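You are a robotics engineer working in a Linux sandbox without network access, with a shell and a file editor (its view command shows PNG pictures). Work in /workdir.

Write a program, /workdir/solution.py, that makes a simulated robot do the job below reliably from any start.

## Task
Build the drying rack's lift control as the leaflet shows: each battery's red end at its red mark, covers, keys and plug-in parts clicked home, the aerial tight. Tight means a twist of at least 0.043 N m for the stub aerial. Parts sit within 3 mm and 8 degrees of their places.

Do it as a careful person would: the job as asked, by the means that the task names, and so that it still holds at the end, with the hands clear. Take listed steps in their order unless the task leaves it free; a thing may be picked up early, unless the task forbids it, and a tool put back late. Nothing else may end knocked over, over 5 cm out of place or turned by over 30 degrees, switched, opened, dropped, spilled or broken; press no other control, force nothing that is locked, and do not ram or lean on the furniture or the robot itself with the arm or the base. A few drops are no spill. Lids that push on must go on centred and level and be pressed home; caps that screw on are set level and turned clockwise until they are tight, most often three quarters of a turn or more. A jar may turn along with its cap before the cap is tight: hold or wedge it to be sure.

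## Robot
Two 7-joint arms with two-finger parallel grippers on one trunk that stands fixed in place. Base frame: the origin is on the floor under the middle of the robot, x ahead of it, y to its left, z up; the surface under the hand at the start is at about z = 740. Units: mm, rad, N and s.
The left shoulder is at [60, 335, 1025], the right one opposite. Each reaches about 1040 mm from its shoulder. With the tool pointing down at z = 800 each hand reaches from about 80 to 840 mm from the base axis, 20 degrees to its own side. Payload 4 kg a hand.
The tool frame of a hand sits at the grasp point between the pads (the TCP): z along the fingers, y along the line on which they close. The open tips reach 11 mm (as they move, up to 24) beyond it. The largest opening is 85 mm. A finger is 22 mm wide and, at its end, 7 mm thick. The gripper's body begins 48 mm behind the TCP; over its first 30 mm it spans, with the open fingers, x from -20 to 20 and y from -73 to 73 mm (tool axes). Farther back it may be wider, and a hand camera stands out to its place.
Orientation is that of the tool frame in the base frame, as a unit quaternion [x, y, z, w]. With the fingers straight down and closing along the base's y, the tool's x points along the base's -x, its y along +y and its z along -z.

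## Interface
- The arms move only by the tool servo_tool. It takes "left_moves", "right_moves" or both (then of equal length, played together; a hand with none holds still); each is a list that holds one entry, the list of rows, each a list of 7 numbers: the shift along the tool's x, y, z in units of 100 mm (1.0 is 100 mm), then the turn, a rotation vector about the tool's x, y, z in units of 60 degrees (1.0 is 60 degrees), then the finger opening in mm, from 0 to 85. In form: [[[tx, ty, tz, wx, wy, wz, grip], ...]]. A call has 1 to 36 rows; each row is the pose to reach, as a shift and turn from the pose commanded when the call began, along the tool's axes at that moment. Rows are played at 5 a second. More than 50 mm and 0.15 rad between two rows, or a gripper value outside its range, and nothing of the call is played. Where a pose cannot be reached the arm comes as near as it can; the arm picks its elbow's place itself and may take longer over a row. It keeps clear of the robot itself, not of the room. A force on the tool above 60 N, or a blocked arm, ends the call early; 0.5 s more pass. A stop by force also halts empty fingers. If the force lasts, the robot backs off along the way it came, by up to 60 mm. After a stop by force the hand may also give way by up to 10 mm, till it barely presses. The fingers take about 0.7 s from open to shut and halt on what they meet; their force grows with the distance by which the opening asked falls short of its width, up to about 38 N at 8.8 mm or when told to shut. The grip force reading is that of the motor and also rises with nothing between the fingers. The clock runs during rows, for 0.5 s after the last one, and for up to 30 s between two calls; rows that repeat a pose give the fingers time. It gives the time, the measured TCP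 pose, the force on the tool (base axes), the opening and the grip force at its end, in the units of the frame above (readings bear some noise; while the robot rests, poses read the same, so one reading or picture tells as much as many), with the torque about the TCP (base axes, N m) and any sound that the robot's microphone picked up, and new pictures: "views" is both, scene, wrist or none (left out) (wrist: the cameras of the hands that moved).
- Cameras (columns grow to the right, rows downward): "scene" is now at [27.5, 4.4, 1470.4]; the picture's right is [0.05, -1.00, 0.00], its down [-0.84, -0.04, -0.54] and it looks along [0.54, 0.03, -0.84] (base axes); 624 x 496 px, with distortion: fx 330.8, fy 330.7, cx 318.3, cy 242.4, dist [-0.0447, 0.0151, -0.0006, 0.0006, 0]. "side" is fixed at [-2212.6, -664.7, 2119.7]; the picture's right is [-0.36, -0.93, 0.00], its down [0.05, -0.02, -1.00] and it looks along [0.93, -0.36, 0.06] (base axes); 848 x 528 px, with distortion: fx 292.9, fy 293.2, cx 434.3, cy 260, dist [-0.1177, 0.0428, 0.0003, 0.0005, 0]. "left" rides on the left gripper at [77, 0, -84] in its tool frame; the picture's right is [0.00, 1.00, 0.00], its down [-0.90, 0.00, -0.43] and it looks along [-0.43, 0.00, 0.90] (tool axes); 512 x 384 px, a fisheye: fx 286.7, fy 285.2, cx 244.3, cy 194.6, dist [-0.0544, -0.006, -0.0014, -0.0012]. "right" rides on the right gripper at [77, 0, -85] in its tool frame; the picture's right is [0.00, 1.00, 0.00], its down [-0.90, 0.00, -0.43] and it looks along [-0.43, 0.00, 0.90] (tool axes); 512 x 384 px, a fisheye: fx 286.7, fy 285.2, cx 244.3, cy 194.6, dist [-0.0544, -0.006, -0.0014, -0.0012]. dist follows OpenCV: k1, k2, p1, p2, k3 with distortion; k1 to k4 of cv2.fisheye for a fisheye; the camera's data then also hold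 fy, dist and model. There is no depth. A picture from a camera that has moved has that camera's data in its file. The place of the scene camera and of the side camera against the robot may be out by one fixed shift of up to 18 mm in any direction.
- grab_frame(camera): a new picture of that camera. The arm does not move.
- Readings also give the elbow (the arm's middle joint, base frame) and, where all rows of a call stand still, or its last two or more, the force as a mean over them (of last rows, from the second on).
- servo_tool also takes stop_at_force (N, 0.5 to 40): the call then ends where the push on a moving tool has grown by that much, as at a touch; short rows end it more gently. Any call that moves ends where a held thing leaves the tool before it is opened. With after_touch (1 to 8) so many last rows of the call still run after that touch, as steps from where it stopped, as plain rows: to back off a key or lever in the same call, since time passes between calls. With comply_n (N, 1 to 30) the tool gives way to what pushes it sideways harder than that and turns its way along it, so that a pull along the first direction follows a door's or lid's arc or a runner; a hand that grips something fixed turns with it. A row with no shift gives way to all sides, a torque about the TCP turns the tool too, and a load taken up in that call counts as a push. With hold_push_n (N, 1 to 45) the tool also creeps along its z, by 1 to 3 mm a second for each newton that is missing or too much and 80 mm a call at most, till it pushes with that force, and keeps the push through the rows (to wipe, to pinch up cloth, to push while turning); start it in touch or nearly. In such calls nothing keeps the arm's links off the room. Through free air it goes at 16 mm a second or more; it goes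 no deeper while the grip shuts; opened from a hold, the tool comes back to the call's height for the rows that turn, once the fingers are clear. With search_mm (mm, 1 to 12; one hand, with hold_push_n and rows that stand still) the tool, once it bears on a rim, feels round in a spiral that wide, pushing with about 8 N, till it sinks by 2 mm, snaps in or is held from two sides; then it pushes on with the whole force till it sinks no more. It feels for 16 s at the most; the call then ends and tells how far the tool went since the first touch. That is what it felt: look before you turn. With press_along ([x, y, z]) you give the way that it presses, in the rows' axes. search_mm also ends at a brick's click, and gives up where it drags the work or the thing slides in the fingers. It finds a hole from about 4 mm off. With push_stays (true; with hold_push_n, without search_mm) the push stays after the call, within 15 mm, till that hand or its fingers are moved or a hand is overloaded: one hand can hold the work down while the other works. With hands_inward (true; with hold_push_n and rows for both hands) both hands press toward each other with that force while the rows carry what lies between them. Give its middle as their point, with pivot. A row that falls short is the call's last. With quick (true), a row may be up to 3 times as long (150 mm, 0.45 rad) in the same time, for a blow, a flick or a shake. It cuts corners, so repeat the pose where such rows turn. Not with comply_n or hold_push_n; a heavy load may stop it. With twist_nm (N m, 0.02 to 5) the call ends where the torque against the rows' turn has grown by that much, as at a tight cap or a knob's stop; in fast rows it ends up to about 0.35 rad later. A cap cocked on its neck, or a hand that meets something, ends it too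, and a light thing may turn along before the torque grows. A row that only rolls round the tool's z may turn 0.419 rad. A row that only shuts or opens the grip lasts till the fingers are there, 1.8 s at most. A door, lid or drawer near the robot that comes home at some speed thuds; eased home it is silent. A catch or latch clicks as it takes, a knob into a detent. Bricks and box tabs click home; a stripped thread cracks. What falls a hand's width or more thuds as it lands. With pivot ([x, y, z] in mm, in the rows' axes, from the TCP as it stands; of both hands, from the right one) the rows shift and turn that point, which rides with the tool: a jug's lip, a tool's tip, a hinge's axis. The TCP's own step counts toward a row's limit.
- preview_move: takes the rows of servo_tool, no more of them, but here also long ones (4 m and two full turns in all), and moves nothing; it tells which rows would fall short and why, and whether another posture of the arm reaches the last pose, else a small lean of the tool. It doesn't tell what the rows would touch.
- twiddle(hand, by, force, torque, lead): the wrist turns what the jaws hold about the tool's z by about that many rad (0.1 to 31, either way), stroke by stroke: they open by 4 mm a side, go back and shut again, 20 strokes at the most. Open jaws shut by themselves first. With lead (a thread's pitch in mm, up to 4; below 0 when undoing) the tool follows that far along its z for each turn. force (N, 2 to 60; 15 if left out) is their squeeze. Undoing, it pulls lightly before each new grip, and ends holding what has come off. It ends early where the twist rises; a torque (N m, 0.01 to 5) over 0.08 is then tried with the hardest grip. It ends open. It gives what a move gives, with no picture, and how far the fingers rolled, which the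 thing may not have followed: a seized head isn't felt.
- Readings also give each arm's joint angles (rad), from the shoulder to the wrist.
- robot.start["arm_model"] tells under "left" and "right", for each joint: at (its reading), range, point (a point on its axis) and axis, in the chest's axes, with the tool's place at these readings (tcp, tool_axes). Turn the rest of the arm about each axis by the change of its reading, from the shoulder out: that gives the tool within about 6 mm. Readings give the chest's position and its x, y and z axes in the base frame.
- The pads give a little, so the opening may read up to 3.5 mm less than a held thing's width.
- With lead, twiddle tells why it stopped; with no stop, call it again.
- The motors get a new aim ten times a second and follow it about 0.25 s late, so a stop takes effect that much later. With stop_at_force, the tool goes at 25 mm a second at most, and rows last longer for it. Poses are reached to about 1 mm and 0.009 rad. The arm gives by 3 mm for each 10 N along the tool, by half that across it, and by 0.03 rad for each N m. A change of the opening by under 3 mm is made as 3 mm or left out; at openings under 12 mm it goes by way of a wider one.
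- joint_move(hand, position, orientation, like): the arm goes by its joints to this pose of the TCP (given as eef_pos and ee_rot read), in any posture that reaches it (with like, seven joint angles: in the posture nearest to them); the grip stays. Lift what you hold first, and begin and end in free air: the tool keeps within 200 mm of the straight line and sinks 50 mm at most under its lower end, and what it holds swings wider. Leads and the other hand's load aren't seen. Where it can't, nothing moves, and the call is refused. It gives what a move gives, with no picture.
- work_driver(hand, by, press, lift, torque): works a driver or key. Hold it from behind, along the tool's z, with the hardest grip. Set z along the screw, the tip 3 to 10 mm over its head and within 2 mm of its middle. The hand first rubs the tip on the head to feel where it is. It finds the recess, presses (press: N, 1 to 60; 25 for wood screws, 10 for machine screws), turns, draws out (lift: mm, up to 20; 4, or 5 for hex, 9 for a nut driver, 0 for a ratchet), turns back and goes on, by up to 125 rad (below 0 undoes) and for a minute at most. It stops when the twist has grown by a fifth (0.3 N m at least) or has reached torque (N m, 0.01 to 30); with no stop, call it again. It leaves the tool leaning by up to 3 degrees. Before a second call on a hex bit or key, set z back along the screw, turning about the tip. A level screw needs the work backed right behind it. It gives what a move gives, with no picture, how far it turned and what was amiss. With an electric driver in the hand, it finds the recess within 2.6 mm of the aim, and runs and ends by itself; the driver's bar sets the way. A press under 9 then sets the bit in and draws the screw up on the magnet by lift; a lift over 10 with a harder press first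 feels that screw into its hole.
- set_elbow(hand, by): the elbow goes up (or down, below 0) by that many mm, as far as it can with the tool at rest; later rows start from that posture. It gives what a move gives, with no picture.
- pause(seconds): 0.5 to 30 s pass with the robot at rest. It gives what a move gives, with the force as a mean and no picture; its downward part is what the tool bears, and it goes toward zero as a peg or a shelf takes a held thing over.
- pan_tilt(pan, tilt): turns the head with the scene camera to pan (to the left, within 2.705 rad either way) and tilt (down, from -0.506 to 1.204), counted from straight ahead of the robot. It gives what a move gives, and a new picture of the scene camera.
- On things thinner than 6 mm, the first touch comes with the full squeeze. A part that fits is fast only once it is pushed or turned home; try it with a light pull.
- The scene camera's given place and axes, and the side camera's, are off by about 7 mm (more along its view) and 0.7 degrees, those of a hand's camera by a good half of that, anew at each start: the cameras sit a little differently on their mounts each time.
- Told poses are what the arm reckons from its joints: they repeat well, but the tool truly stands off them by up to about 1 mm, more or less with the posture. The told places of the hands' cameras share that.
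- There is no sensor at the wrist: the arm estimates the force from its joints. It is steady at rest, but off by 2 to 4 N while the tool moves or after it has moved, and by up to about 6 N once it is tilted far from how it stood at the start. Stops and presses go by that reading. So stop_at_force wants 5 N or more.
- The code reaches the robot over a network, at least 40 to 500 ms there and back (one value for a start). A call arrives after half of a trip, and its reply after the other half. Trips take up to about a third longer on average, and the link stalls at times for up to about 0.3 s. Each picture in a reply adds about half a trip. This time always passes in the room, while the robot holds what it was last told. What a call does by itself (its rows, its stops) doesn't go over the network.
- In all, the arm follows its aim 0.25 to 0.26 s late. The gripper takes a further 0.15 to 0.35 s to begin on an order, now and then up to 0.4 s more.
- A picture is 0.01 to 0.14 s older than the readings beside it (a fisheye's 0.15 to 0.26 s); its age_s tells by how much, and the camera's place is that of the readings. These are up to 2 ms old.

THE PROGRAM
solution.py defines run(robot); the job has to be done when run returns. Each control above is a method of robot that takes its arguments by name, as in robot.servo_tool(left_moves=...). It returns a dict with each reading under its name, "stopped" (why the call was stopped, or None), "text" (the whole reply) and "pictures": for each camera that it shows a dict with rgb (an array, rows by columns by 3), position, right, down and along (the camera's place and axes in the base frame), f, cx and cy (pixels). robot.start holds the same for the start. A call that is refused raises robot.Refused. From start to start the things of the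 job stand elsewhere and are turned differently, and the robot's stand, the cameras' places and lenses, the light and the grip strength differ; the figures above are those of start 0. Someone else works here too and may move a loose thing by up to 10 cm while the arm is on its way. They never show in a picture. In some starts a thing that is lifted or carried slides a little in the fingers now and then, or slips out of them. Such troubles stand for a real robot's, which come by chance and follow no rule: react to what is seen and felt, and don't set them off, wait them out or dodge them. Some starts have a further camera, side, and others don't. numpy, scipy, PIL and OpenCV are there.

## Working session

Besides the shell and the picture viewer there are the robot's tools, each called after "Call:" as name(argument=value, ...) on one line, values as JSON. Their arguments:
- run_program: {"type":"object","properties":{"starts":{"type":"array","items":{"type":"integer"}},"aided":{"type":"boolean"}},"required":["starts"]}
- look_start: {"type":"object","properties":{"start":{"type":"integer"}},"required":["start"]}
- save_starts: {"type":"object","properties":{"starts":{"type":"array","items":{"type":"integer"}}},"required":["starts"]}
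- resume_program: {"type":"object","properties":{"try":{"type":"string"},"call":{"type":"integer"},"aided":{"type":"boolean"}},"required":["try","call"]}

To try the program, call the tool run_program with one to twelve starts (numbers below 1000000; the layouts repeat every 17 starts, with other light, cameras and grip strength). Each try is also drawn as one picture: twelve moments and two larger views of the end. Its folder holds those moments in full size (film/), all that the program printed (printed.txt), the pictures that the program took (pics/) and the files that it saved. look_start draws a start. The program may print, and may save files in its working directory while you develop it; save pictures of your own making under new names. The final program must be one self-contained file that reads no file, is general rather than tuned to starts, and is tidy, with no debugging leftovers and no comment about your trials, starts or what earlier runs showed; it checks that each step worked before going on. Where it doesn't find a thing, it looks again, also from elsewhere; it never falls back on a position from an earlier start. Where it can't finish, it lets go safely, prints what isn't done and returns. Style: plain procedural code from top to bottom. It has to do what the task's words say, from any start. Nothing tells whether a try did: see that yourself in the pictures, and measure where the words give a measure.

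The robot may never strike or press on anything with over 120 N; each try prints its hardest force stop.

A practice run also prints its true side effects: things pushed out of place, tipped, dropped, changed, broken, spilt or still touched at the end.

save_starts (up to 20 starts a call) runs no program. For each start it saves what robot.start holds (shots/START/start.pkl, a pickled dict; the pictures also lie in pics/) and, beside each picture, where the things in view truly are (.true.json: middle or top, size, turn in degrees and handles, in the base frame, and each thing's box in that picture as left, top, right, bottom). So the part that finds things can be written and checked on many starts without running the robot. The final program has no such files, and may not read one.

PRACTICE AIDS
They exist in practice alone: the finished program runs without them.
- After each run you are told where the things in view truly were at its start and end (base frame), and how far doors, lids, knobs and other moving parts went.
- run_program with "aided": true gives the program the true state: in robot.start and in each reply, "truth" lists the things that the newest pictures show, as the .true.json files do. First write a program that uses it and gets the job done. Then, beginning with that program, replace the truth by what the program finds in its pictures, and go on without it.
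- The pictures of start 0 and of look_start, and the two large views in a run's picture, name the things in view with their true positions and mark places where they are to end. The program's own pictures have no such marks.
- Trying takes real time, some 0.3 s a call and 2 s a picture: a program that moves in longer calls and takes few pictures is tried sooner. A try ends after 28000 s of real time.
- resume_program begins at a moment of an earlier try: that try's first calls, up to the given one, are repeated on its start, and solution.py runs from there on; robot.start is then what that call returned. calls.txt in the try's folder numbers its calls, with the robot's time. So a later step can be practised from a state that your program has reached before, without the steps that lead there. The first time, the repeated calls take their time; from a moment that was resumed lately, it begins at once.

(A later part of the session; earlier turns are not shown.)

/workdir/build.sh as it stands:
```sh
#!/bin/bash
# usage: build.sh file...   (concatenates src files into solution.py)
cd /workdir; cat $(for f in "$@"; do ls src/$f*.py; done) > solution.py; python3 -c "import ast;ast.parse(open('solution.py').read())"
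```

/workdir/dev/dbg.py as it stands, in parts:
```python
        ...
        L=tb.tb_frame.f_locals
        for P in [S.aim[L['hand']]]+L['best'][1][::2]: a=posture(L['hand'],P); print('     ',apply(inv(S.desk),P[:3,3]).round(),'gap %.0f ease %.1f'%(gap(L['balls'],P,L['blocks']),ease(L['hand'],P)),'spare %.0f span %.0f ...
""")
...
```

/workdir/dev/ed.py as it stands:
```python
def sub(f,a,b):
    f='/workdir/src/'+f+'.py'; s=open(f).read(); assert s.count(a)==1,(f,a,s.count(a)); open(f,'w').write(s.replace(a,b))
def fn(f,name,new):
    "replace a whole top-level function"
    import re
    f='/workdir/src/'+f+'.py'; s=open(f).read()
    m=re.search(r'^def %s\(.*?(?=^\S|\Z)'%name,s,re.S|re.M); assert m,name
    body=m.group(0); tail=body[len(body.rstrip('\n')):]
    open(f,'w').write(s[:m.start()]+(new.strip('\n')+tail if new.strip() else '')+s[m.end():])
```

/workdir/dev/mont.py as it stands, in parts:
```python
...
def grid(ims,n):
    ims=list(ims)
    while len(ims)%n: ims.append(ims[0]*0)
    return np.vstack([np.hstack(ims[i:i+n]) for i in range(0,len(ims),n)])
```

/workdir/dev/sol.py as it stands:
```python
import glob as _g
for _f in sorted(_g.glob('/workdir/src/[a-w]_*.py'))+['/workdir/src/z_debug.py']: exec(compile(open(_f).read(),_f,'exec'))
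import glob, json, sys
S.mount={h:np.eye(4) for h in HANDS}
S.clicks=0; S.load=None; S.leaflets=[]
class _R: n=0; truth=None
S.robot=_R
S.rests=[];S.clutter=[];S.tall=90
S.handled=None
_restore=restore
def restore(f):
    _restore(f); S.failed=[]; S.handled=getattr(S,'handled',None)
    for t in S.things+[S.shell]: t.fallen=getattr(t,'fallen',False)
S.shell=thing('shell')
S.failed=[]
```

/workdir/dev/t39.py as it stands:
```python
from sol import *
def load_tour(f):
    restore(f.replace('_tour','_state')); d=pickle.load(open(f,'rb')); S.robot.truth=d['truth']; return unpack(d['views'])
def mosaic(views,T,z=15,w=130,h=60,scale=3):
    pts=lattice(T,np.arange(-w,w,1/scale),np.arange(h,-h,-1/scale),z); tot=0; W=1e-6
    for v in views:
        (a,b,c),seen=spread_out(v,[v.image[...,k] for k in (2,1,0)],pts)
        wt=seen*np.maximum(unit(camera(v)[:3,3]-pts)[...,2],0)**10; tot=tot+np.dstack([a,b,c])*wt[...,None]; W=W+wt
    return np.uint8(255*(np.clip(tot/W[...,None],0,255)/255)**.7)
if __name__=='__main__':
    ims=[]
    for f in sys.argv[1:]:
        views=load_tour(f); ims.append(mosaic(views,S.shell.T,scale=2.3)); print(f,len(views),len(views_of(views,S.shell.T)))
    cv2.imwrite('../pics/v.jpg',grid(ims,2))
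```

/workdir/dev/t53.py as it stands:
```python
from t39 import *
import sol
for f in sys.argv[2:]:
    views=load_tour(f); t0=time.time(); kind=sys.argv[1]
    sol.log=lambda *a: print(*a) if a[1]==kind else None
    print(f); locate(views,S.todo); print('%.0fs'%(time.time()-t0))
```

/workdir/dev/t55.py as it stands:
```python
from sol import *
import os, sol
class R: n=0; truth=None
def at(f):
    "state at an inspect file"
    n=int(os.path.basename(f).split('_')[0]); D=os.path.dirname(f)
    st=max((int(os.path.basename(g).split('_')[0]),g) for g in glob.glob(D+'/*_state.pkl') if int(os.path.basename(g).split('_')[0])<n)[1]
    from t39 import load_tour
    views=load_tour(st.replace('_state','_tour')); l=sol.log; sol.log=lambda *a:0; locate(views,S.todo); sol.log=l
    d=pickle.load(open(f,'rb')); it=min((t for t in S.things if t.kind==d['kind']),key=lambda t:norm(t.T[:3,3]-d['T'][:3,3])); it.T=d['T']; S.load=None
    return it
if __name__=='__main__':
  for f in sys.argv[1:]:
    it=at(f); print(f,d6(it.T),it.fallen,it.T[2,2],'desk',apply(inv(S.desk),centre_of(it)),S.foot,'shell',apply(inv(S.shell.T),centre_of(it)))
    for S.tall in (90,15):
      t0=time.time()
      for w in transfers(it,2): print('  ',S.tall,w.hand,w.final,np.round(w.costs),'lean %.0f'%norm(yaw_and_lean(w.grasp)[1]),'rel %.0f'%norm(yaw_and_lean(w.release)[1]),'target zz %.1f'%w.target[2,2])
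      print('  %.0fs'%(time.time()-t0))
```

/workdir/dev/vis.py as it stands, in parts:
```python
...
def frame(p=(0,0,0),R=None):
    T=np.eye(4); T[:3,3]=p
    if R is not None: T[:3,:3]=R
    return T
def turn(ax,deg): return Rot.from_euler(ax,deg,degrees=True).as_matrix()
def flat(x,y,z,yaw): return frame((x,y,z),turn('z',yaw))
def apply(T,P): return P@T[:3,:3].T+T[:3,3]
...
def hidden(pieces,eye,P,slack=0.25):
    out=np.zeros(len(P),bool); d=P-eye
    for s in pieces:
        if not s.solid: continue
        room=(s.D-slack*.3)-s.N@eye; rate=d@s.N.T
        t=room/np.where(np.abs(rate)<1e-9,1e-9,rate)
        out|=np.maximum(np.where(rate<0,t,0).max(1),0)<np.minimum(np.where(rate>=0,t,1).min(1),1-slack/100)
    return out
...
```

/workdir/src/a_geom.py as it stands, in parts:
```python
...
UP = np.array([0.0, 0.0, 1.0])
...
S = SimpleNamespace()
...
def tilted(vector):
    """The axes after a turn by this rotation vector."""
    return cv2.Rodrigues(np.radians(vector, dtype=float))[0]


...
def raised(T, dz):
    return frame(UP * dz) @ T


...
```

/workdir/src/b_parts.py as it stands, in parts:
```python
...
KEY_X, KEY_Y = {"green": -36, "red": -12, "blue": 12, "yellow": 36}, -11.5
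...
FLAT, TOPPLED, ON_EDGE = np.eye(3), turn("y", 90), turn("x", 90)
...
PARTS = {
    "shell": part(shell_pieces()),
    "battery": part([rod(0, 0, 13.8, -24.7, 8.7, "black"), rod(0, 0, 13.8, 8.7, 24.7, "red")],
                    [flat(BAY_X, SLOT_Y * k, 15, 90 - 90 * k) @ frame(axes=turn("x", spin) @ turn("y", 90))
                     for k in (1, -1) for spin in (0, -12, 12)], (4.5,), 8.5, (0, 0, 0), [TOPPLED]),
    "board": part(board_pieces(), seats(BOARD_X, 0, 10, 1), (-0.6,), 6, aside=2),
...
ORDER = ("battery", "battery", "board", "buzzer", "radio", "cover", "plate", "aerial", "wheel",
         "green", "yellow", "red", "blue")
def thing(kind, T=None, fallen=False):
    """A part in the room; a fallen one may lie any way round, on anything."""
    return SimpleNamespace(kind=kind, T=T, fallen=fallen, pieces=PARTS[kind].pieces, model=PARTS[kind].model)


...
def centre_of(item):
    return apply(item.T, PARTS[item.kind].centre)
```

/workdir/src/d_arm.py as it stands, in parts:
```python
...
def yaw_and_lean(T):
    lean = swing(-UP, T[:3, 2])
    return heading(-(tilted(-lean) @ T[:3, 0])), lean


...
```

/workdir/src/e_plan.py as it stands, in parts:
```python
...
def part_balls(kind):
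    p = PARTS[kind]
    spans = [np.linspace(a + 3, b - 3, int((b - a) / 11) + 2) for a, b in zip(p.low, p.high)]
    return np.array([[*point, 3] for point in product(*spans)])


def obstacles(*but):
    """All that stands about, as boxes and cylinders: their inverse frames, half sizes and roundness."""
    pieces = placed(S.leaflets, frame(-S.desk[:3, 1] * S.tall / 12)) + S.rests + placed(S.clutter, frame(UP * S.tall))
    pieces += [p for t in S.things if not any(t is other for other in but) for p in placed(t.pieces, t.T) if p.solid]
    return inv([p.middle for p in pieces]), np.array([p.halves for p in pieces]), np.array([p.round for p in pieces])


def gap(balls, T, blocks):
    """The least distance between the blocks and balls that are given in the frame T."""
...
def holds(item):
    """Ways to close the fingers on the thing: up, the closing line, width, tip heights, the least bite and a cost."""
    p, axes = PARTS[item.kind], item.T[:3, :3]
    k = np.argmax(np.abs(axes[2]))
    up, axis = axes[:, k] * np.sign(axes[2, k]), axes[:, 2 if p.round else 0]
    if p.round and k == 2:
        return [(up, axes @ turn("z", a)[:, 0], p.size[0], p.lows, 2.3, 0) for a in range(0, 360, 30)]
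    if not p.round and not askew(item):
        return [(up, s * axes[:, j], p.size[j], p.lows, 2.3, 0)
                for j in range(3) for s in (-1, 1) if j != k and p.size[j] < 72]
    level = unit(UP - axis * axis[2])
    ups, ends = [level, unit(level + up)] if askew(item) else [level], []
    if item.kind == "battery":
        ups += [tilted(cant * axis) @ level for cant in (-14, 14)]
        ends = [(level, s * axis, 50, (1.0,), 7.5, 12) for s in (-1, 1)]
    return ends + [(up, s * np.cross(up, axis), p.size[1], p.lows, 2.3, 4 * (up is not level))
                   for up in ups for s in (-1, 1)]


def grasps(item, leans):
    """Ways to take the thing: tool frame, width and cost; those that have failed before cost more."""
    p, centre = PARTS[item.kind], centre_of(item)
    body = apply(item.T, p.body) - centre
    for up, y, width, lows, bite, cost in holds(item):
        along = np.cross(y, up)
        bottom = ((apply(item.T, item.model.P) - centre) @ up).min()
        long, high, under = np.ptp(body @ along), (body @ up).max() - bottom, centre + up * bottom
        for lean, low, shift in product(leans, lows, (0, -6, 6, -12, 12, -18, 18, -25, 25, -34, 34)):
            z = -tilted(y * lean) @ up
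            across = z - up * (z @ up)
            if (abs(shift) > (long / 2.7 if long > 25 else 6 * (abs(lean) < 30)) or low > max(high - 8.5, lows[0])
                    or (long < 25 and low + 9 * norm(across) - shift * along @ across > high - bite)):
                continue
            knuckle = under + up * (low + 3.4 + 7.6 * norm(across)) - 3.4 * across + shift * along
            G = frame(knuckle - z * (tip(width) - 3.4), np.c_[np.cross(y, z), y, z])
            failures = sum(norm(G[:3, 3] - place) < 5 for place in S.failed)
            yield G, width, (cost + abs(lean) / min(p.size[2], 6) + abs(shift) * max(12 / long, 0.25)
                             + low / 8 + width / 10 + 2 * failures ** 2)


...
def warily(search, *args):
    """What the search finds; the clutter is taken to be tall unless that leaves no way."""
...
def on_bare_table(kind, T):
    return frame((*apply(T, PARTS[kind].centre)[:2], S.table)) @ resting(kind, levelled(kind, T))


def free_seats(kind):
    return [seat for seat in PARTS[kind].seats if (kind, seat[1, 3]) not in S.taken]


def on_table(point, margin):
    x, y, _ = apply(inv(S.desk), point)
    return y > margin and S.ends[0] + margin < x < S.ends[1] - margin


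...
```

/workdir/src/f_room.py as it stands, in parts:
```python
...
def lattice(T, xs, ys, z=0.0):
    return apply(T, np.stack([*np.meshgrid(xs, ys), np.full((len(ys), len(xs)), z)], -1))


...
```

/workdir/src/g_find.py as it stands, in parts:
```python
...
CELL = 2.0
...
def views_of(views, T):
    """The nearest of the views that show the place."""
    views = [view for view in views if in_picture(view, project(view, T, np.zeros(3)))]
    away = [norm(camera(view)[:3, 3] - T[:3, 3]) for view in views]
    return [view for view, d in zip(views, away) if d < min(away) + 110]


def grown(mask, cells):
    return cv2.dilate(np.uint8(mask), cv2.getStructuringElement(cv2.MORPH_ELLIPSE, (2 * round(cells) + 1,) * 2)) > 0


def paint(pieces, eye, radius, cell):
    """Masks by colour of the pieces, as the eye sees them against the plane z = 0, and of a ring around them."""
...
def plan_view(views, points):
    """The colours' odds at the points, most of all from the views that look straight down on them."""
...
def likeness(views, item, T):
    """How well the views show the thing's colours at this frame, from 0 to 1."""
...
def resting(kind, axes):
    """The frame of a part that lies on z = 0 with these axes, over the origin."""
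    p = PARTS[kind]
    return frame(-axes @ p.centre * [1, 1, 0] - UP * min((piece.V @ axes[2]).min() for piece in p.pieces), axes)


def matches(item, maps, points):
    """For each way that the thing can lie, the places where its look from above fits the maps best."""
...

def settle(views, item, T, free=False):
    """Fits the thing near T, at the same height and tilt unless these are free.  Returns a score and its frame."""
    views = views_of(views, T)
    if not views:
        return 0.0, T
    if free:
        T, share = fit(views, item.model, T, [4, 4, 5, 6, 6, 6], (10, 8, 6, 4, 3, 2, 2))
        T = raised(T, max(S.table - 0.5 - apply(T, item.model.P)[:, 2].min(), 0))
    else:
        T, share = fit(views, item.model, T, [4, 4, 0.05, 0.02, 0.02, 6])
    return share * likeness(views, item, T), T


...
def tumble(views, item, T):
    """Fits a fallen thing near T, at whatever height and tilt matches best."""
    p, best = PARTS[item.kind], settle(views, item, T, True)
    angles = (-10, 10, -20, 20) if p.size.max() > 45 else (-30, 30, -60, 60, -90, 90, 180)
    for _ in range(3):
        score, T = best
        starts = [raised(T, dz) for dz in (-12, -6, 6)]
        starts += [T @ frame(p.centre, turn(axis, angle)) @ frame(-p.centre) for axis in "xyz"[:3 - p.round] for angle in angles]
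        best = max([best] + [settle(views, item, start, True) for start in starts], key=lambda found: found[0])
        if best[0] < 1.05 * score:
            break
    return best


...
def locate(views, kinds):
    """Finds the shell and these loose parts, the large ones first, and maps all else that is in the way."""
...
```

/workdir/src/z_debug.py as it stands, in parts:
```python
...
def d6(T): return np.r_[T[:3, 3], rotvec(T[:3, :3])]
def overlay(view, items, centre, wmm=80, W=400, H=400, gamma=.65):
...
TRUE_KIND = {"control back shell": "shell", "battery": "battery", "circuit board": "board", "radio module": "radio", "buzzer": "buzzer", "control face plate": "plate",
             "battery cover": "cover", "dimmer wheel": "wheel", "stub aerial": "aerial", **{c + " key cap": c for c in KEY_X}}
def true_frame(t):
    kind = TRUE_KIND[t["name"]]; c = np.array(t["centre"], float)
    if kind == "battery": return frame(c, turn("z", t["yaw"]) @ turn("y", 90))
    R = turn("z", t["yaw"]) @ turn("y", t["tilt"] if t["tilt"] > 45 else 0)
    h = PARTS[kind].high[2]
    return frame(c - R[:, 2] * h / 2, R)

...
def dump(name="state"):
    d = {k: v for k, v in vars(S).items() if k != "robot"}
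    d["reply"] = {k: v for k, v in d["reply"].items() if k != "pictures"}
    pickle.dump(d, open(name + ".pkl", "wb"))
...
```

```bash
cd /workdir/dev; export OMP_NUM_THREADS=1 OPENBLAS_NUM_THREADS=1
cat > e61.py <<'EOF'
from ed import *
sub('g_find','''    return share * likeness(views, item, T), T
''','''    return 0.0 if item.fallen and buried(item, T) else share * likeness(views, item, T), T
''')
sub('g_find','''def settle(views''','''def buried(item, T):
    """Whether at this frame the thing would lie in or under what is built into the shell."""
    middle = apply(inv(S.shell.T) @ T, PARTS[item.kind].centre) + 3 * UP
    return hidden(S.shell.pieces, middle + 100 * UP, middle[None])[0]


def settle(views''')
EOF
python3 e61.py; python3 t53.py wheel ../runs/039_start84/840_tour.pkl; cat t18.py; ls ../runs/037_start58/state*
```

```text
../runs/039_start84/840_tour.pkl
  locate wheel 0.29 [1116.56 -382.26  749.96   86.43   56.32  -86.43]
  on shell wheel 0.11 [1116.56 -382.26  749.96   86.43   56.32  -86.43] ERR [ 499.7 -389.8  -25. ] tilt 180
13s
from sol import *
class R: n=0; truth=None
for s in map(int,sys.argv[1:]):
    restore('st%d.pkl'%s); S.robot=R; S.load=None; S.hand='right'; out=[]; S.taken=[]
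    for kind in ORDER:
        L=[t for t in S.things if t.kind==kind]
        if not L: out.append(kind+' MISSING'); continue
        item=L[0]; o=[]; t0=time.time()
        for k in range(4):
            way=None
            try: way=warily(next_move,item)
            except Trouble: pass
            if not way: o.append('NONE'); break
            o.append('%s%.0f/%.0f'%(way.hand[0],way.cost,norm(yaw_and_lean(way.grasp)[1]))); S.hand=way.hand; o[-1]+='' if S.tall==90 else 'T%d'%S.tall
            if way.final: break
            item.T=on_bare_table(kind,way.target)
        if kind=='aerial' and way:
            S.load=item; log_=log; log=lambda *a:0; import sol; sol.log=log; a,b=sweep(way.hand,way.release[:3,3]); S.load=None; o.append('sw%d'%(a-b))
        out.append(kind[:3]+' '+','.join(o)+(' %.0fs'%(time.time()-t0) if time.time()-t0>2 else ''))
        seat=inv(S.shell.T)@way.target if way else free_seats(kind)[0]
        S.things.remove(item); seat=min(free_seats(kind),key=lambda q:norm(q-seat)); S.taken.append((kind,seat[1,3])); S.shell.pieces=S.shell.pieces+placed(item.pieces,seat)
    print(s,s%17,' | '.join(out),flush=True)
../runs/037_start58/state.pkl
../runs/037_start58/state00.pkl
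../runs/037_start58/state01.pkl
../runs/037_start58/state02.pkl
../runs/037_start58/state03.pkl
../runs/037_start58/state04.pkl
../runs/037_start58/state05.pkl
../runs/037_start58/state06.pkl
../runs/037_start58/state07.pkl
../runs/037_start58/state08.pkl
../runs/037_start58/state09.pkl
../runs/037_start58/state10.pkl
../runs/037_start58/state11.pkl
../runs/037_start58/state12.pkl
```

```bash
cd /workdir/dev; export OMP_NUM_THREADS=1 OPENBLAS_NUM_THREADS=1; python3 t39.py ../runs/039_start84/840_tour.pkl
cat > t57.py <<'EOF'
from t39 import *
import sol
views=load_tour(sys.argv[1]); kind=sys.argv[2]
t=[t for t in S.robot.truth if TRUE_KIND.get(t['name'])==kind][-1]; print(t)
c=np.array(t['centre']); vs=views_of(views,frame(c)); print(apply(inv(S.shell.T),c))
ims=[overlay(v,[],c,120,400,400) for v in vs]
cv2.imwrite('../pics/v.jpg',grid(ims,3))
it=thing(kind,fallen=True)
for dz in (0,):
    sc,T=settle(views,it,true_frame(t),True); print(sc,d6(T),likeness(vs,it,T),buried(it,T))
EOF
python3 t57.py ../runs/039_start84/840_tour.pkl wheel
```

```text
../runs/039_start84/840_tour.pkl 13 6
{'name': 'dimmer wheel', 'centre': [614.0, 1.0, 775.0], 'size': [20.0, 20.0, 15.0], 'yaw': -157.0, 'tilt': 180, 'foot_top_z': [768.0, 783.0]}
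[ 57.85 -12.62  34.96]
0.4437922055645031 [ 614.19    0.06  782.08 -174.34  -38.29   -0.9 ] 0.6433707407650503 False
```

View /workdir/pics/v.jpg

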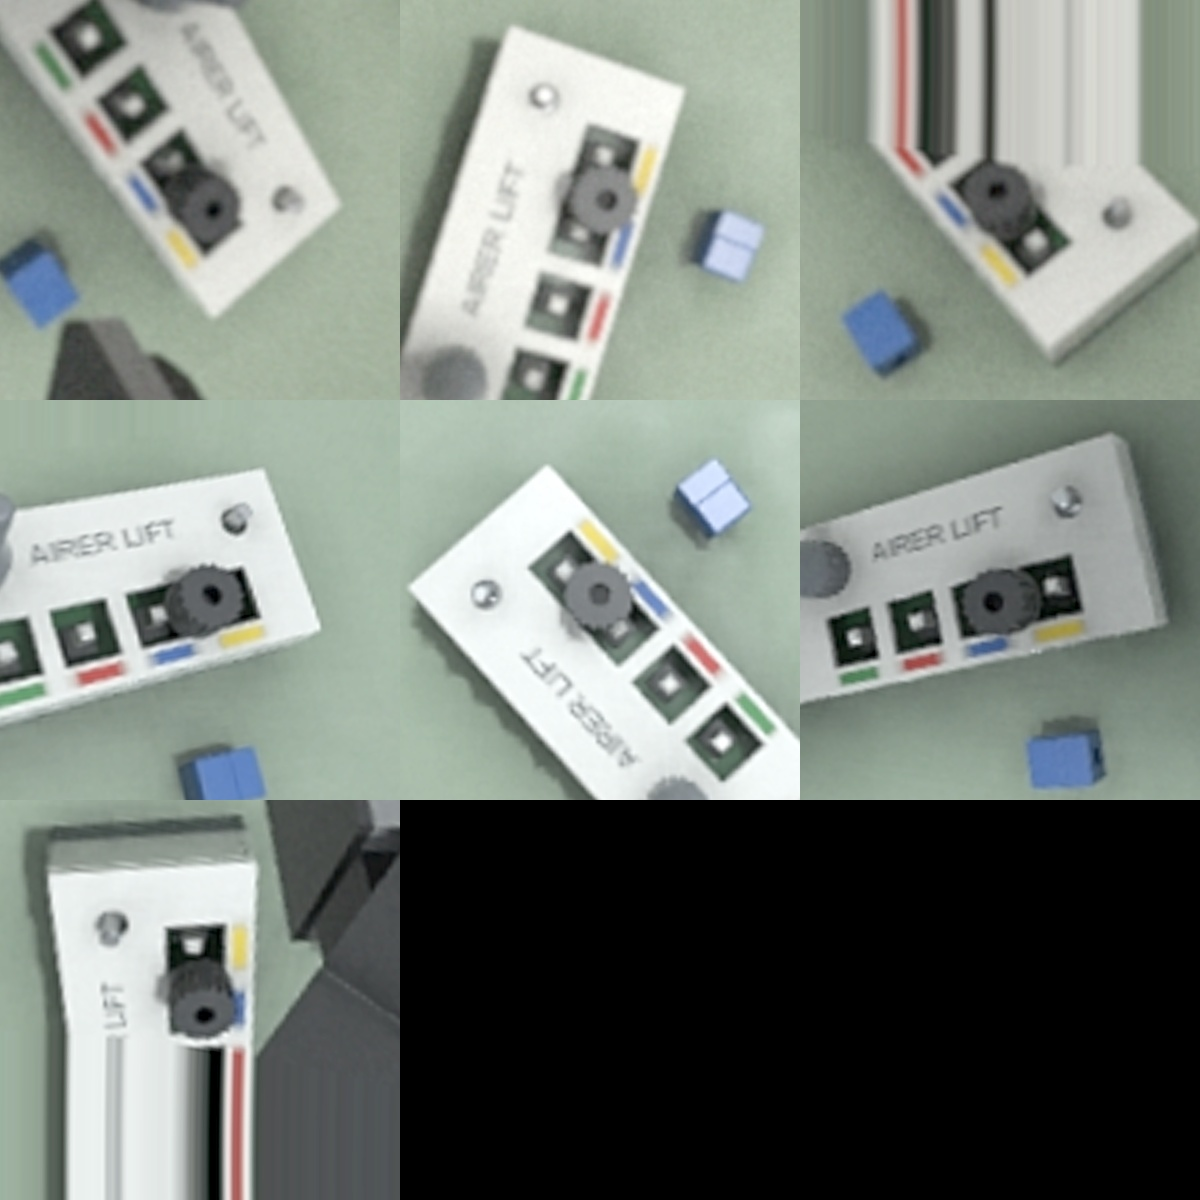

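```bash
cd /workdir/dev; export OMP_NUM_THREADS=1 OPENBLAS_NUM_THREADS=1
cat > e62.py <<'EOF'
from ed import *
fn('g_find','on_shell','''
def on_shell(views, item):
    """Looks for a fallen part on the shell: at its seats, by its colours, and by those that the shell doesn't have there."""
    p, own = PARTS[item.kind], paint(S.shell.pieces, UP * 1e5, 140, CELL)
    steps = CELL * (np.arange(len(own["ring"])) - len(own["ring"]) // 2)
    points = lattice(S.shell.T, steps, steps, 20)
    near = np.abs(steps)[:, None] < 35 + p.size.max() / 2
    plain = {colour: values * near for colour, values in plan_view(views, points).items()}
    foreign = {colour: np.where(grown(own[colour], 1), values / 5, values) if colour in own else values
               for colour, values in plain.items()}
    guesses = [raised(T, dz) for maps in (plain, foreign) for T in matches(item, maps, points) for dz in (3, 11, 19, 27)]
    guesses += [S.shell.T @ frame((x, y, p.entry)) @ seat
                for seat in free_seats(item.kind)[::3] for x, y in product((-5, 0, 5), repeat=2)]
    return tumble(views, item, max((settle(views, item, T, True) for T in guesses), key=lambda found: found[0])[1])
''')
EOF
python3 e62.py; python3 t53.py wheel ../runs/039_start84/840_tour.pkl
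cat > t56.py <<'EOF'
"closed-loop planner test for dropped parts: t56.py RUN N kinds..."
from sol import *
import sol
class R: n=0; truth=None
run_,N=sys.argv[1],int(sys.argv[2]); kinds=sys.argv[3:]
rng=np.random.default_rng(1)
dirs=sorted(glob.glob('../runs/%s_start*'%run_))
ALL={'buzzer':[FLAT,TOPPLED,turn('x',180)],'radio':[FLAT,turn('x',90),turn('x',180)],'wheel':[FLAT,TOPPLED,turn('x',180)],'battery':[TOPPLED],'aerial':[turn('y',99)],
     'board':[FLAT],'cover':[FLAT],'plate':[FLAT],**{c:[TOPPLED,turn('x',180)] for c in KEY_X}}
for kind in kinds:
  for n in range(N):
    D=dirs[rng.integers(len(dirs))]; restore(D+'/state%02d.pkl'%ORDER.index(kind)); S.robot=R; S.load=None; S.failed=[]
    L=[t for t in S.things if t.kind==kind]
    if not L: continue
    item=L[0]; item.fallen=True; a,b=centre_of(item),(S.shell.T@free_seats(kind)[0])[:3,3]; S.tall=15; blocks=obstacles(item); li=rng.integers(len(ALL[kind]))
    for _ in range(500):
        c=a+(b-a)*rng.uniform(0,1)+rng.normal(0,35,3)
        T=flat(*c[:2],S.table,rng.uniform(0,360))@resting(kind,ALL[kind][li])
        if gap(part_balls(kind),T,blocks)>-0.5 and on_table(c,15): break
    item.T=T; o=[]; t0=time.time(); g0=gap(part_balls(kind),T,blocks); ok=False
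    for k in range(6):
        try: way=warily(next_move,item)
        except Trouble: o.append('NONE'); break
        o.append('%s%.0f/%.0f'%(way.hand[0],way.cost,norm(yaw_and_lean(way.grasp)[1]))+('' if S.tall==90 else 'T%d'%S.tall)); S.hand=way.hand
        if way.final: ok=True; break
        item.T=on_bare_table(kind,way.target)
    print('ok ' if ok else 'BAD',D[-7:],kind,li,'gap %.0f'%g0,'foot %.0f'%(S.foot-apply(inv(S.desk),c)[1]),' '.join(o),'%.0fs'%(time.time()-t0),flush=True)
    if not ok: item.T=T; dump('bad_%s_%d'%(kind,n))
EOF
(python3 t56.py 037 25 buzzer wheel > o1.txt &  python3 t56.py 037 25 radio green > o2.txt; wait); cat o1.txt o2.txt | awk '{print}' | cut -c1-100
```

```text
../runs/039_start84/840_tour.pkl
  locate wheel 0.29 [1116.56 -382.26  749.96   86.43   56.32  -86.43]
  on shell wheel 0.30 [612.29   1.62 766.58 -34.66 -94.94 -44.6 ] ERR [-6.3  6.1 -9.4] tilt 180
14s
BAD start61 buzzer 1 gap 1 foot 30 NONE 1s
ok  start64 buzzer 1 gap 1 foot 70 l22/0 l22/45 l2/0 2s
ok  start61 buzzer 1 gap 10 foot 167 l28/45 l3/0 10s
ok  start63 buzzer 0 gap 17 foot 30 l6/10 0s
ok  start58 buzzer 0 gap 26 foot 157 l2/0 1s
ok  start62 buzzer 1 gap 9 foot 162 r31/45 r2/0 15s
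ok  start64 buzzer 2 gap 28 foot 40 l26/35 l3/0 l20/45 l2/0 4s
ok  start63 buzzer 2 gap 10 foot 23 l12/45 l19/45 l5/10 2s
ok  start66 buzzer 2 gap 19 foot 45 l15/35 l3/0 r17/45 l3/0 9s
ok  start63 buzzer 0 gap 20 foot 60 l5/10 0s
ok  start58 buzzer 1 gap 42 foot 180 l21/45 l2/0 1s
ok  start58 buzzer 0 gap 45 foot 137 l2/0 1s
BAD start61 buzzer 1 gap 3 foot 15 NONE 1s
ok  start63 buzzer 0 gap 3 foot 16 l22/10 0s
ok  start58 buzzer 2 gap 53 foot 147 l20/45 l22/45 l2/0 1s
ok  start64 buzzer 0 gap 10 foot 57 l3/0 0s
ok  start63 buzzer 0 gap 1 foot 79 l19/10 0s
ok  start61 buzzer 0 gap 2 foot 31 l12/10 0s
ok  start64 buzzer 1 gap 16 foot 54 l4/0 l23/45 l2/0 6s
ok  start66 buzzer 2 gap 19 foot 68 l3/0 l19/35 l3/0 l17/45 l2/0 10s
ok  start55 buzzer 0 gap 37 foot 64 l3/0 0s
ok  start58 wheel 2 gap 33 foot 161 r13/35 l4/0 l14/45 l3/0 1s
ok  start54 wheel 0 gap 27 foot 166 l4/0 0s
ok  start64 wheel 0 gap 86 foot 122 r4/0 0s
ok  start54 wheel 1 gap 31 foot 170 l3/0 r20/35 r4/0 1s
ok  start63 wheel 0 gap 51 foot 141 r7/20 0s
BAD start64 wheel 1 gap 8 foot 129 NONE 0s
ok  start66 wheel 2 gap 19 foot 51 r26/45 r12/35 l3/0 1s
ok  start63 wheel 1 gap 18 foot 106 l15/14 r12/35 l6/10 1s
ok  start54 wheel 2 gap 7 foot 147 l3/0 r17/35 l4/0 r16/45 r2/0 2s
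ok  start63 wheel 0 gap 37 foot 194 r7/20 0s
ok  start64 wheel 1 gap 9 foot 83 l4/0 l18/35 l3/0 1s
ok  start66 wheel 1 gap 2 foot 102 l15/45 l2/0 1s
ok  start55 wheel 1 gap 17 foot 128 r13/0 r13/35 r2/0 3s
ok  start54 wheel 0 gap 35 foot 173 l4/0 0s
ok  start55 wheel 0 gap 6 foot 45 r4/10 0s
ok  start64 wheel 0 gap 55 foot 144 l4/0 0s
ok  start66 wheel 2 gap 48 foot 151 r5/0 l22/35 l20/35 l3/0 1s
ok  start61 wheel 1 gap 48 foot 101 l7/14 r13/35 l4/0 1s
ok  start58 wheel 2 gap 16 foot 103 l4/0 r22/35 l4/0 r13/35 l4/0 3s
ok  start66 wheel 1 gap 37 foot 113 l11/27 r12/35 l3/0 1s
ok  start66 wheel 1 gap 35 foot 89 r14/35 l3/0 1s
BAD start54 wheel 1 gap 4 foot 142 NONE 1s
ok  start63 wheel 1 gap 17 foot 221 r19/35T15 r6/20 1s
ok  start61 wheel 2 gap 82 foot 204 r15/35 r4/0 l15/45 l3/0 5s
ok  start58 wheel 0 gap 12 foot 159 l3/0 0s
ok  start61 radio 1 gap 6 foot 169 l3/0 l23/45 l8/10 7s
ok  start66 radio 0 gap -0 foot 212 l9/0 0s
ok  start61 radio 1 gap 23 foot 173 l3/0 l22/45 l8/10 3s
ok  start63 radio 0 gap 26 foot 44 l10/0 0s
ok  start58 radio 1 gap 7 foot 171 l12/27 l22/45 l7/10 3s
ok  start54 radio 2 gap 1 foot 145 l7/0 r18/35 r21/45 r8/10 1s
ok  start55 radio 2 gap 18 foot 160 r16/35 l4/0 r23/45 r7/10 7s
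ok  start63 radio 1 gap 23 foot 36 r30/35 l10/0 6s
ok  start66 radio 2 gap 42 foot 241 l18/45 l2/0 l21/45 l7/10 7s
ok  start54 radio 2 gap 17 foot 158 l22/45 l2/0 r21/45 r7/10 5s
ok  start58 radio 1 gap 12 foot 226 l20/45 l7/10 1s
ok  start58 radio 0 gap 20 foot 208 l7/10 0s
ok  start63 radio 2 gap 14 foot 32 r20/35 l5/0 l18/45 l9/0 9s
ok  start64 radio 1 gap 21 foot 239 l24/45 l7/10 9s
ok  start64 radio 0 gap 25 foot 167 l7/10 0s
ok  start62 radio 1 gap 12 foot 157 r7/0 r21/45 r7/10 5s
ok  start64 radio 1 gap 3 foot 149 l8/14 r19/45 l8/10 10s
ok  start55 radio 1 gap 24 foot 131 l3/0 l20/45 r8/10 5s
ok  start61 radio 0 gap 14 foot 125 l14/10 0s
ok  start55 radio 2 gap 5 foot 122 l4/0 r15/35 l4/0 r21/45 r7/10 2s
ok  start66 radio 2 gap 14 foot 156 r15/45 r19/45 l8/10 1s
ok  start66 radio 0 gap 44 foot 177 l7/10 0s
ok  start63 radio 1 gap 14 foot 33 l7/14 r21/45 l10/0 1s
ok  start61 radio 0 gap 40 foot 231 l8/10 0s
ok  start55 radio 2 gap 16 foot 145 r14/45 r23/45 r7/10 1s
ok  start63 green 0 gap 57 foot 247 r10/35 l5/0 1s
ok  start63 green 0 gap 35 foot 198 r11/35 l5/0 1s
ok  start63 green 1 gap 40 foot 209 r4/0 r16/35 r12/35 l5/0 2s
ok  start61 green 0 gap 67 foot 211 r16/35 l5/0 1s
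ok  start66 green 0 gap 40 foot 57 r6/14 r10/35 l6/0 1s
ok  start63 green 1 gap 23 foot 165 r11/35 r16/35 l5/0 1s
ok  start55 green 1 gap 67 foot 160 r20/35 r11/35 r4/0 1s
ok  start58 green 0 gap 10 foot 105 l3/0 l12/45 l5/0 2s
ok  start54 green 1 gap 3 foot 78 r9/0 l17/45 r19/35 l5/0 2s
ok  start58 green 1 gap 25 foot 116 l3/0 r12/35 l4/0 r16/35 l6/0 3s
ok  start66 green 0 gap 4 foot 168 r11/0 l21/35 l5/0 2s
ok  start55 green 0 gap 41 foot 84 l19/45 l5/0 1s
ok  start54 green 0 gap 0 foot 16 r27/35 l5/0 4s
ok  start54 green 1 gap 14 foot 29 l13/45 l19/35 l5/0 1s
ok  start61 green 0 gap 32 foot 139 l12/45 l4/0 1s
ok  start66 green 0 gap 21 foot 117 r15/35 l6/0 1s
ok  start55 green 0 gap 60 foot 181 r3/0 r11/35 r4/0 2s
ok  start61 green 1 gap 6 foot 112 r17/27 l13/45 l16/45 l4/0 2s
ok  start61 green 0 gap 4 foot 109 l11/0 r11/35 l5/0 2s
ok  start54 green 0 gap 14 foot 43 l6/0 r21/35 l5/0 2s
ok  start62 green 0 gap 70 foot 209 r15/45 r4/0 1s
ok  start64 green 0 gap 3 foot 227 r13/14 r11/35 l5/0 2s
ok  start62 green 0 gap 59 foot 202 r3/0 r15/45 r4/0 8s
ok  start55 green 0 gap 75 foot 91 r6/14 r12/35 r4/0 3s
ok  start54 green 1 gap 9 foot 23 r10/27 r14/45 l4/0 l22/35 l5/0 3s
```

```bash
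cd /workdir/dev; export OMP_NUM_THREADS=1 OPENBLAS_NUM_THREADS=1
cat > e63.py <<'EOF'
from ed import *
sub('e_plan','''        ups += [tilted(cant * axis) @ level for cant in (-14, 14)]
        ends = [(level, s * axis, 50, (1.0,), 7.5, 12) for s in (-1, 1)]
''','''        ups += [tilted(cant * axis) @ level for cant in (-14, 14)]
    if item.kind in ("battery", "buzzer", "wheel"):
        ends = [(level, s * axis, np.ceil(p.high[2] - p.low[2]), (1.0,), 7.5, 12) for s in (-1, 1)]
''')
sub('e_plan','''(long / 2.7 if long > 25''','''(long / 2.7 + 8 * item.fallen if long > 25''')
EOF
python3 e63.py; python3 t55.py ../runs/039_start73/945_inspect_radio.pkl ../runs/039_start82/2005_inspect_radio.pkl | awk '!s[$0]++' | head -40
cat > t58.py <<'EOF'
from sol import *
class R: n=0; truth=None
for f in sys.argv[1:]:
    restore(f); S.robot=R; item=[t for t in S.things if t.fallen and t.kind==f.split('_')[1]][0]
    try: w=warily(next_move,item); print(f,w.hand,w.costs,w.width)
    except Trouble: print(f,'NONE',apply(inv(S.desk),centre_of(item)),S.foot,apply(inv(S.shell.T),centre_of(item)))
EOF
python3 t58.py bad_*.pkl
```

```text
../runs/039_start73/945_inspect_radio.pkl [621.04  27.26 740.02  -0.    -0.   -17.58] True 0.9999999999595849 desk [419.86 308.51   4.72] 316.78383797157335 shell [39.19 75.15  4.68]
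  1s
   15 right False [39.  7.] lean 48 rel 48 target zz 1.0
   15 right False [40.  7.] lean 48 rel 48 target zz 1.0
   15 right False [40.  8.] lean 48 rel 48 target zz 1.0
   15 right False [40.  7.] lean 37 rel 37 target zz 1.0
  4s
../runs/039_start82/2005_inspect_radio.pkl [ 642.85   66.54  740.02   -0.     -0.   -137.29] True 0.999999999878902 desk [407.51 303.62   4.72] 319.61226509631956 shell [27.87 74.94  4.69]
bad_buzzer_0.pkl NONE [370.26 284.18   6.99] 313.95541084682714 [31.25 37.25  6.97]
bad_buzzer_13.pkl right [np.float64(46.939081468147684), np.float64(18.777686378570245), np.float64(2.662380656107837)] 10.0
bad_wheel_21.pkl left [np.float64(29.30724056419389), np.float64(20.77800226496831), np.float64(3.49188)] 15.0
bad_wheel_5.pkl left [np.float64(20.41021370052224), np.float64(18.18649498761742), np.float64(2.751271531017341)] 15.0
```

```bash
cd /workdir/dev; export OMP_NUM_THREADS=1 OPENBLAS_NUM_THREADS=1; rm bad_*; (python3 t56.py 037 25 battery aerial > o1.txt &  python3 t56.py 037 20 board cover plate > o2.txt; wait); cat o1.txt o2.txt | grep -c ok;  cat o1.txt o2.txt | grep BAD
cat > t59.py <<'EOF'
from t39 import *
import sol
views=load_tour(sys.argv[2]); kind=sys.argv[1]
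_s=sol.settle; L=[]
def settle(v,item,T,free=False):
    r=_s(v,item,T,free)
    if item.kind==kind and free: L.append((r[0],apply(inv(S.shell.T)@T,PARTS[kind].centre),T[2,2],apply(inv(S.shell.T)@r[1],PARTS[kind].centre),r[1][2,2]))
    return r
sol.settle=settle; sol.log=lambda *a:0
locate(views,S.todo)
for l in L: print('%.2f'%l[0],l[1],'%.1f'%l[2],l[3],'%.1f'%l[4])
EOF
python3 t59.py wheel ../runs/039_start84/840_tour.pkl | awk '$1>0.03' | head -50
```

```text
107
BAD start54 aerial 0 gap 10 foot 89 NONE 0s
BAD start61 aerial 0 gap 5 foot 160 NONE 1s
BAD start62 board 0 gap -4 foot 132 NONE 1s
0.31 [681.69  98.74  12.98] -0.0 [682.08  99.76  10.31] -0.2
0.30 [681.69  98.74  14.18] 0.2 [681.78  99.26  10.13] -0.1
0.30 [681.69  98.74  12.91] -0.0 [682.27  99.81  10.3 ] -0.2
0.27 [681.69  98.74  13.98] -0.2 [685.64 101.85  10.47] -0.2
0.30 [681.69  98.74  12.91] -0.0 [681.9   99.67  10.33] -0.2
0.26 [ 52.   -12.    26.21] 1.0 [ 51.28 -12.32  28.15] 1.0
0.25 [ 52.   -12.    34.21] 1.0 [ 53.4  -12.4   33.59] 1.0
0.24 [ 68.   -12.    26.21] 1.0 [ 69.18 -11.97  24.72] 1.0
0.23 [ 68.   -12.    34.21] 1.0 [ 62.82 -11.06  27.49] 1.0
0.26 [ 52.   -12.    36.97] 0.0 [ 50.75 -10.91  29.58] -0.3
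0.22 [ 70.   -12.    20.97] 0.0 [ 69.44 -11.43  24.44] -0.3
0.22 [ 70.   -12.    28.97] 0.0 [ 69.26 -11.28  24.46] -0.3
0.23 [ 70.   -12.    36.97] 0.0 [ 69.06 -11.18  24.98] -0.3
0.21 [ 24.   -12.    36.97] 0.0 [ 24.53 -12.16  31.09] -0.3
0.24 [ 48.44 -11.64  23.08] 0.4 [ 49.06 -13.64  25.84] -0.1
0.21 [ 48.44 -11.64  23.08] 0.6 [ 48.58 -10.64  29.48] 0.1
0.24 [ 48.44 -11.64  23.08] 0.4 [ 49.06 -13.64  25.84] -0.1
0.29 [ 49.06 -13.64  19.84] -0.1 [ 49.96 -12.95  27.58] -0.3
0.28 [ 49.06 -13.64  31.84] -0.1 [ 51.39 -13.17  29.13] -0.3
0.26 [ 49.06 -13.64  25.84] -0.1 [ 50.21 -14.95  26.04] -0.4
0.26 [ 49.06 -13.64  25.84] -0.1 [ 48.55 -11.84  28.12] -0.4
0.19 [ 49.06 -13.64  25.84] -0.1 [ 51.84 -14.41  27.2 ] 0.2
0.24 [ 49.06 -13.64  25.84] -0.6 [ 49.97 -14.92  25.47] -0.7
0.30 [ 49.06 -13.64  25.84] 0.4 [ 50.47 -13.13  28.35] -0.3
0.25 [ 49.06 -13.64  25.84] 0.8 [ 49.73 -14.84  25.29] 0.8
0.27 [ 49.06 -13.64  25.84] 1.0 [ 49.29 -12.74  24.81] 0.9
0.28 [ 50.47 -13.13  16.35] -0.3 [ 50.99 -13.09  29.16] -0.3
0.29 [ 50.47 -13.13  22.35] -0.3 [ 51.29 -13.07  29.46] -0.3
0.28 [ 50.47 -13.13  34.35] -0.3 [ 50.89 -13.16  28.9 ] -0.3
0.26 [ 50.47 -13.13  28.35] -0.2 [ 50.21 -14.89  26.02] -0.4
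0.29 [ 50.47 -13.13  28.35] -0.2 [ 51.88 -13.02  29.98] -0.4
0.23 [ 50.47 -13.13  28.35] -0.1 [ 51.4  -15.08  27.95] -0.1
0.30 [ 50.47 -13.13  28.35] -0.0 [ 48.97 -12.66  25.65] -0.1
0.28 [ 50.47 -13.13  28.35] 0.0 [ 54.17 -12.5   31.07] 0.4
0.26 [ 50.47 -13.13  28.35] -0.7 [ 50.05 -14.94  28.61] -0.8
0.30 [ 50.47 -13.13  28.35] 0.3 [ 50.59 -13.12  28.48] -0.3
0.24 [ 50.47 -13.13  28.35] 0.7 [ 49.79 -14.81  25.19] 0.8
0.24 [ 50.47 -13.13  28.35] 1.0 [ 50.62 -12.32  28.28] 1.0
```

```bash
cd /workdir/dev; export OMP_NUM_THREADS=1 OPENBLAS_NUM_THREADS=1
cat > e64.py <<'EOF'
from ed import *
import re
sub('g_find','''        starts = [raised(T, dz) for dz in (-12, -6, 6)]
''','''        starts = [raised(T, -12)] + [frame(step * axis) @ T for axis in np.eye(3) for step in (-6, 6)]
''')
sub('g_find','''    return tumble(views, item, max((settle(views, item, T, True) for T in guesses), key=lambda found: found[0])[1])
''','''    fits = sorted((settle(views, item, T, True) for T in guesses), key=lambda found: found[0])
    return max((tumble(views, item, T) for _, T in fits[-3:]), key=lambda found: found[0])
''')
EOF
python3 e64.py; python3 t53.py wheel ../runs/039_start84/840_tour.pkl; python3 t58.py bad_*.pkl; grep -n -B8 -A3 "above 60\|force on the tool" ../runs/039_start68/log.txt | cut -c1-220 | head -40
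```

```text
../runs/039_start84/840_tour.pkl
  locate wheel 0.29 [1116.56 -382.26  749.96   86.43   56.32  -86.43]
  on shell wheel 0.44 [ 614.25    0.12  781.95 -159.84   79.33    2.29] ERR [ 0.2 -0.6 -0.2] tilt 180
23s
bad_aerial_11.pkl NONE [414.97 154.1    9.98] 313.95541084682714 [ 66.07 -95.15   9.85]
bad_aerial_2.pkl NONE [104.33 226.54   9.98] 316.0 [123.45   9.65   9.89]
bad_board_1.pkl NONE [466.08 185.08   1.5 ] 316.78383797157335 [ 53.91 -16.08   1.64]
69-  travel 0 0 0.0
70-  #55 servo r 18  [912.5, -453.4, 873.0] F [-0.8, 0.0, 0.7] g 85.0 el [428, -402, 1216] q [-0.2  1.1  0.   0.8 -0.2  0.6  0.3]
71-  #56 grab_frame {'camera': 'right'}
72-  locate shell 0.50 [583.4   55.   740.18   0.01   0.02 -51.86]
73-  locate plate 0.62 [485.48 -63.22 740.1   -0.     0.   -38.8 ]
74-  locate cover 0.58 [ 743.36 -134.1   740.07   -0.     -0.     74.54]
75-  travel 0 25 0.0
76-  #57 servo r 35  [536.5, -6.8, 778.7] F [-0.5, -0.5, 2.1] g 0.0 el [288, -74, 1269] q [ 0.9  0.9  0.5  1.4 -0.5  1.  -1.8]
77:  #58 servo r 28 {'stop_at_force': 10} [536.9, -6.8, 763.4] F [-0.7, 0.1, 4.1] g 0.0 el [293, -71, 1261] q [ 0.9  1.   0.5  1.4 -0.5  0.9 -1.8] stopped in row 17 (right hand): the force on the tool changed by as much 
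78-table right 739.1691428134092
79-  #59 servo r 4  [537.4, -7.3, 809.6] F [-0.2, 1.5, -0.8] g 0.0 el [279, -80, 1283] q [ 0.9  0.9  0.5  1.3 -0.5  1.  -1.8]
80-  fingers left [-0.92  0.64 -0.03] 0.81062233 [np.float32(0.6), np.float32(0.7), np.float32(0.8)]
--
148-  #99 servo l 7  [533.8, 98.3, 819.8] F [1.3, 1.4, 0.5] g 14.0 el [307, 175, 1328] q [ 0.6  0.8  0.2  1.5 -0.2  0.9  0.6]
149-  #100 servo l 3  [533.8, 99.0, 807.7] F [0.0, 1.0, -0.2] g 14.0 el [313, 175, 1323] q [ 0.6  0.8  0.2  1.5 -0.2  0.9  0.6]
150-  #101 grab_frame {'camera': 'left'}
151-  slide [0.69, 0.71, 0.7, 0.68, 0.34, 0.4, 0.49]
152-  hold battery 0.69 shift [ 0.01 -0.12  0.91] turn [-0.    0.46 -0.58] z 44.8 ERR [ 0.6  0.9 -1.2] tilt 1
153-  relocate shell 0.61 shift [-0.29  0.25 -0.04] turn [-0.   -0.    0.04] z -0.1 ERR [0.4 0.7 0.4] tilt 0
154-  #102 servo l 4  [532.9, 98.5, 789.4] F [-0.5, 0.0, 0.4] g 14.0 el [320, 167, 1313] q [ 0.6  0.8  0.2  1.5 -0.2  0.8  0.6]
155-  lag [ 0.42 -0.22  0.04  0.18 -0.09  0.05]
156:  #103 servo l 15 {'stop_at_force': 8} [533.6, 97.9, 780.4] F [-1.3, 0.8, -1.1] g 14.0 el [324, 166, 1308] q [ 0.6  0.8  0.2  1.5 -0.2  0.8  0.6] stopped in row 12 (left hand): the force on the tool changed by as muc
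157-  engage battery [0. 0.] [ 0.27 -0.4   2.55] 0
158:  #104 servo l 17 {'stop_at_force': 20} [534.3, 98.4, 777.2] F [-1.1, 2.0, 1.3] g 14.0 el [326, 166, 1307] q [ 0.6  0.8  0.2  1.5 -0.2  0.8  0.6] stopped in row 10 (left hand): the force on the tool changed by as muc
159-  press battery [ 0.97  0.1  -0.65] 0
160-  #105 servo l 4  [533.3, 98.8, 777.1] F [0.0, 0.9, 0.2] g 18.7 el [324, 164, 1307] q [ 0.6  0.8  0.2  1.5 -0.2  0.8  0.6]
161-  #106 servo l 6  [533.2, 97.9, 816.9] F [-0.9, 1.5, -1.9] g 18.7 el [308, 173, 1327] q [ 0.6  0.8  0.2  1.5 -0.2  0.9  0.6]
162-  #107 grab_frame {'camera': 'left'}
163-  follow shell 0.61 shift [-0.8  -0.02 -0.05] turn [-0.   -0.   -0.04] z -0.1 ERR [-0.4  0.6  0.4] tilt 0
164-  #108 servo l 4  [533.2, 98.0, 816.7] F [-1.0, 1.5, -2.0] g 0.0 el [308, 173, 1326] q [ 0.6  0.8  0.2  1.5 -0.2  0.9  0.6]
165-  #109 servo l 3  [532.0, 99.5, 797.5] F [-1.2, -0.1, -0.1] g 0.0 el [316, 170, 1318] q [ 0.6  0.8  0.2  1.5 -0.2  0.9  0.6]
166:  #110 servo l 19 {'stop_at_force': 25} [532.4, 99.7, 786.2] F [-0.7, 1.8, 2.2] g 0.0 el [320, 169, 1313] q [ 0.6  0.8  0.2  1.5 -0.2  0.8  0.6] stopped in row 15 (left hand): the force on the tool changed by as much
167-  thumb battery 25 [-0.05  0.73  0.15] 0
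168-  #111 servo l 3  [532.9, 98.4, 819.9] F [0.3, 1.2, -0.2] g 0.0 el [307, 176, 1328] q [ 0.6  0.8  0.2  1.5 -0.2  0.9  0.6]
169-STEP battery 111
--
348-  #238 servo l 5  [556.1, 112.1, 806.5] F [-1.1, 1.0, 0.0] g 14.0 el [377, 213, 1276] q [ 0.4  0.9 -0.1  1.2  0.1  1.2  0.4]
349-  #239 servo l 2  [556.1, 112.2, 806.4] F [-1.0, 1.0, 0.0] g 14.0 el [376, 213, 1276] q [ 0.4  0.9 -0.1  1.2  0.1  1.2  0.4]
350-  #240 grab_frame {'camera': 'left'}
351-  slide [0.58, 0.38, 0.55, 0.3, 0.22, 0.38, 0.45]
```

```bash
cd /workdir/dev; export OMP_NUM_THREADS=1 OPENBLAS_NUM_THREADS=1
cat > e65.py <<'EOF'
from ed import *
sub('e_plan','''    if item.kind == "battery":
        ups +=''','''    if item.kind == "battery" or (item.fallen and p.round):
        ups +=''')
EOF
python3 e65.py;python3 t58.py bad_*.pkl; cat ../runs/03[7-9]*/log.txt | grep -o "stopped in row.*" | sed 's/row [0-9]*//; s/(.* hand)//' | cut -c1-90 | sort | uniq -c | sort -rn | head;
```

```text
bad_aerial_11.pkl right [np.float64(33.9578600801262), np.float64(16.698136798441183), np.float64(2.4016461242798255)] 18.3092
bad_aerial_2.pkl right [np.float64(27.78429375182373), np.float64(20.7088028557194), np.float64(3.289253333333296)] 18.3092
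bad_board_1.pkl NONE [466.08 185.08   1.5 ] 316.78383797157335 [ 53.91 -16.08   1.64]
    814 stopped in  : the force on the tool changed by as much as was asked; the commanded pose no
     18 stopped in  : the held thing left the tool; the commanded pose is now the measured one
      2 stopped in  : the force on the tool passed its limit at 60 N (the readings are from after 
```

```bash
cd /workdir/dev; grep -B12 -A4 "passed its limit" ../runs/039_start68/log.txt | cut -c1-200 | sed 's/el \[.*\] q \[[^]]*\]//'
```

```text
  #451 servo l 4  [369.0, 15.3, 815.8] F [0.7, 1.9, 0.2] g 85.0 
  #452 grab_frame {'camera': 'left'}
  inspect buzzer 0.66 shift [ 0.02  0.42 -0.  ] turn [ 0.   -0.   -4.48] z 9.9 ERR [-0.2  0.  -0.1] tilt 177
  dimple buzzer 1.33 0.12
buzzer left False 3.0 [369.77   0.03 767.11] lean 0 call 452
  travel 0 0 0.0
  #453 servo l 8  [369.1, 4.1, 815.8] F [1.7, 1.7, -0.3] g 26.5 
  #454 servo l 6  [370.2, 0.2, 812.2] F [0.0, 0.8, 1.3] g 26.5 
  #455 grab_frame {'camera': 'left'}
  relocate buzzer 0.50 shift [-0.06 -0.26 -0.  ] turn [0.   0.   0.09] z 9.9 ERR [-0.3 -0.2 -0.1] tilt 177
  #456 servo l 2  [369.3, 0.1, 788.9] F [0.4, 0.9, 0.2] g 26.5 
  #457 servo l 7 {'stop_at_force': 12} [369.5, -0.2, 767.0] F [0.9, -1.2, 0.9] g 26.5 
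  #458 servo l 6  [369.5, -0.2, 768.0] F [0.1, 0.0, -0.2] g 13.7  stopped in row 1 (left hand): the force on the tool passed its limit at 60 N
  #459 servo l 4  [369.1, -0.0, 798.1] F [1.3, 0.5, 0.6] g 13.7 
  travel 0 0 0.0
  #460 servo l 9  [369.9, -0.2, 798.7] F [-0.1, -0.9, -0.5] g 13.7 
  #461 servo l 8  [369.6, -1.4, 798.3] F [0.1, 0.2, -0.1] g 13.7 
```

```bash
cd /workdir; rm -f dev/bad_*; ./build.sh a_ b_ c_ d_ e_ f_ g_ h_ z_ x7_; df -h /workdir | tail -1
```

```text
/dev/vda        252G  9.0G   73G  12% /
```

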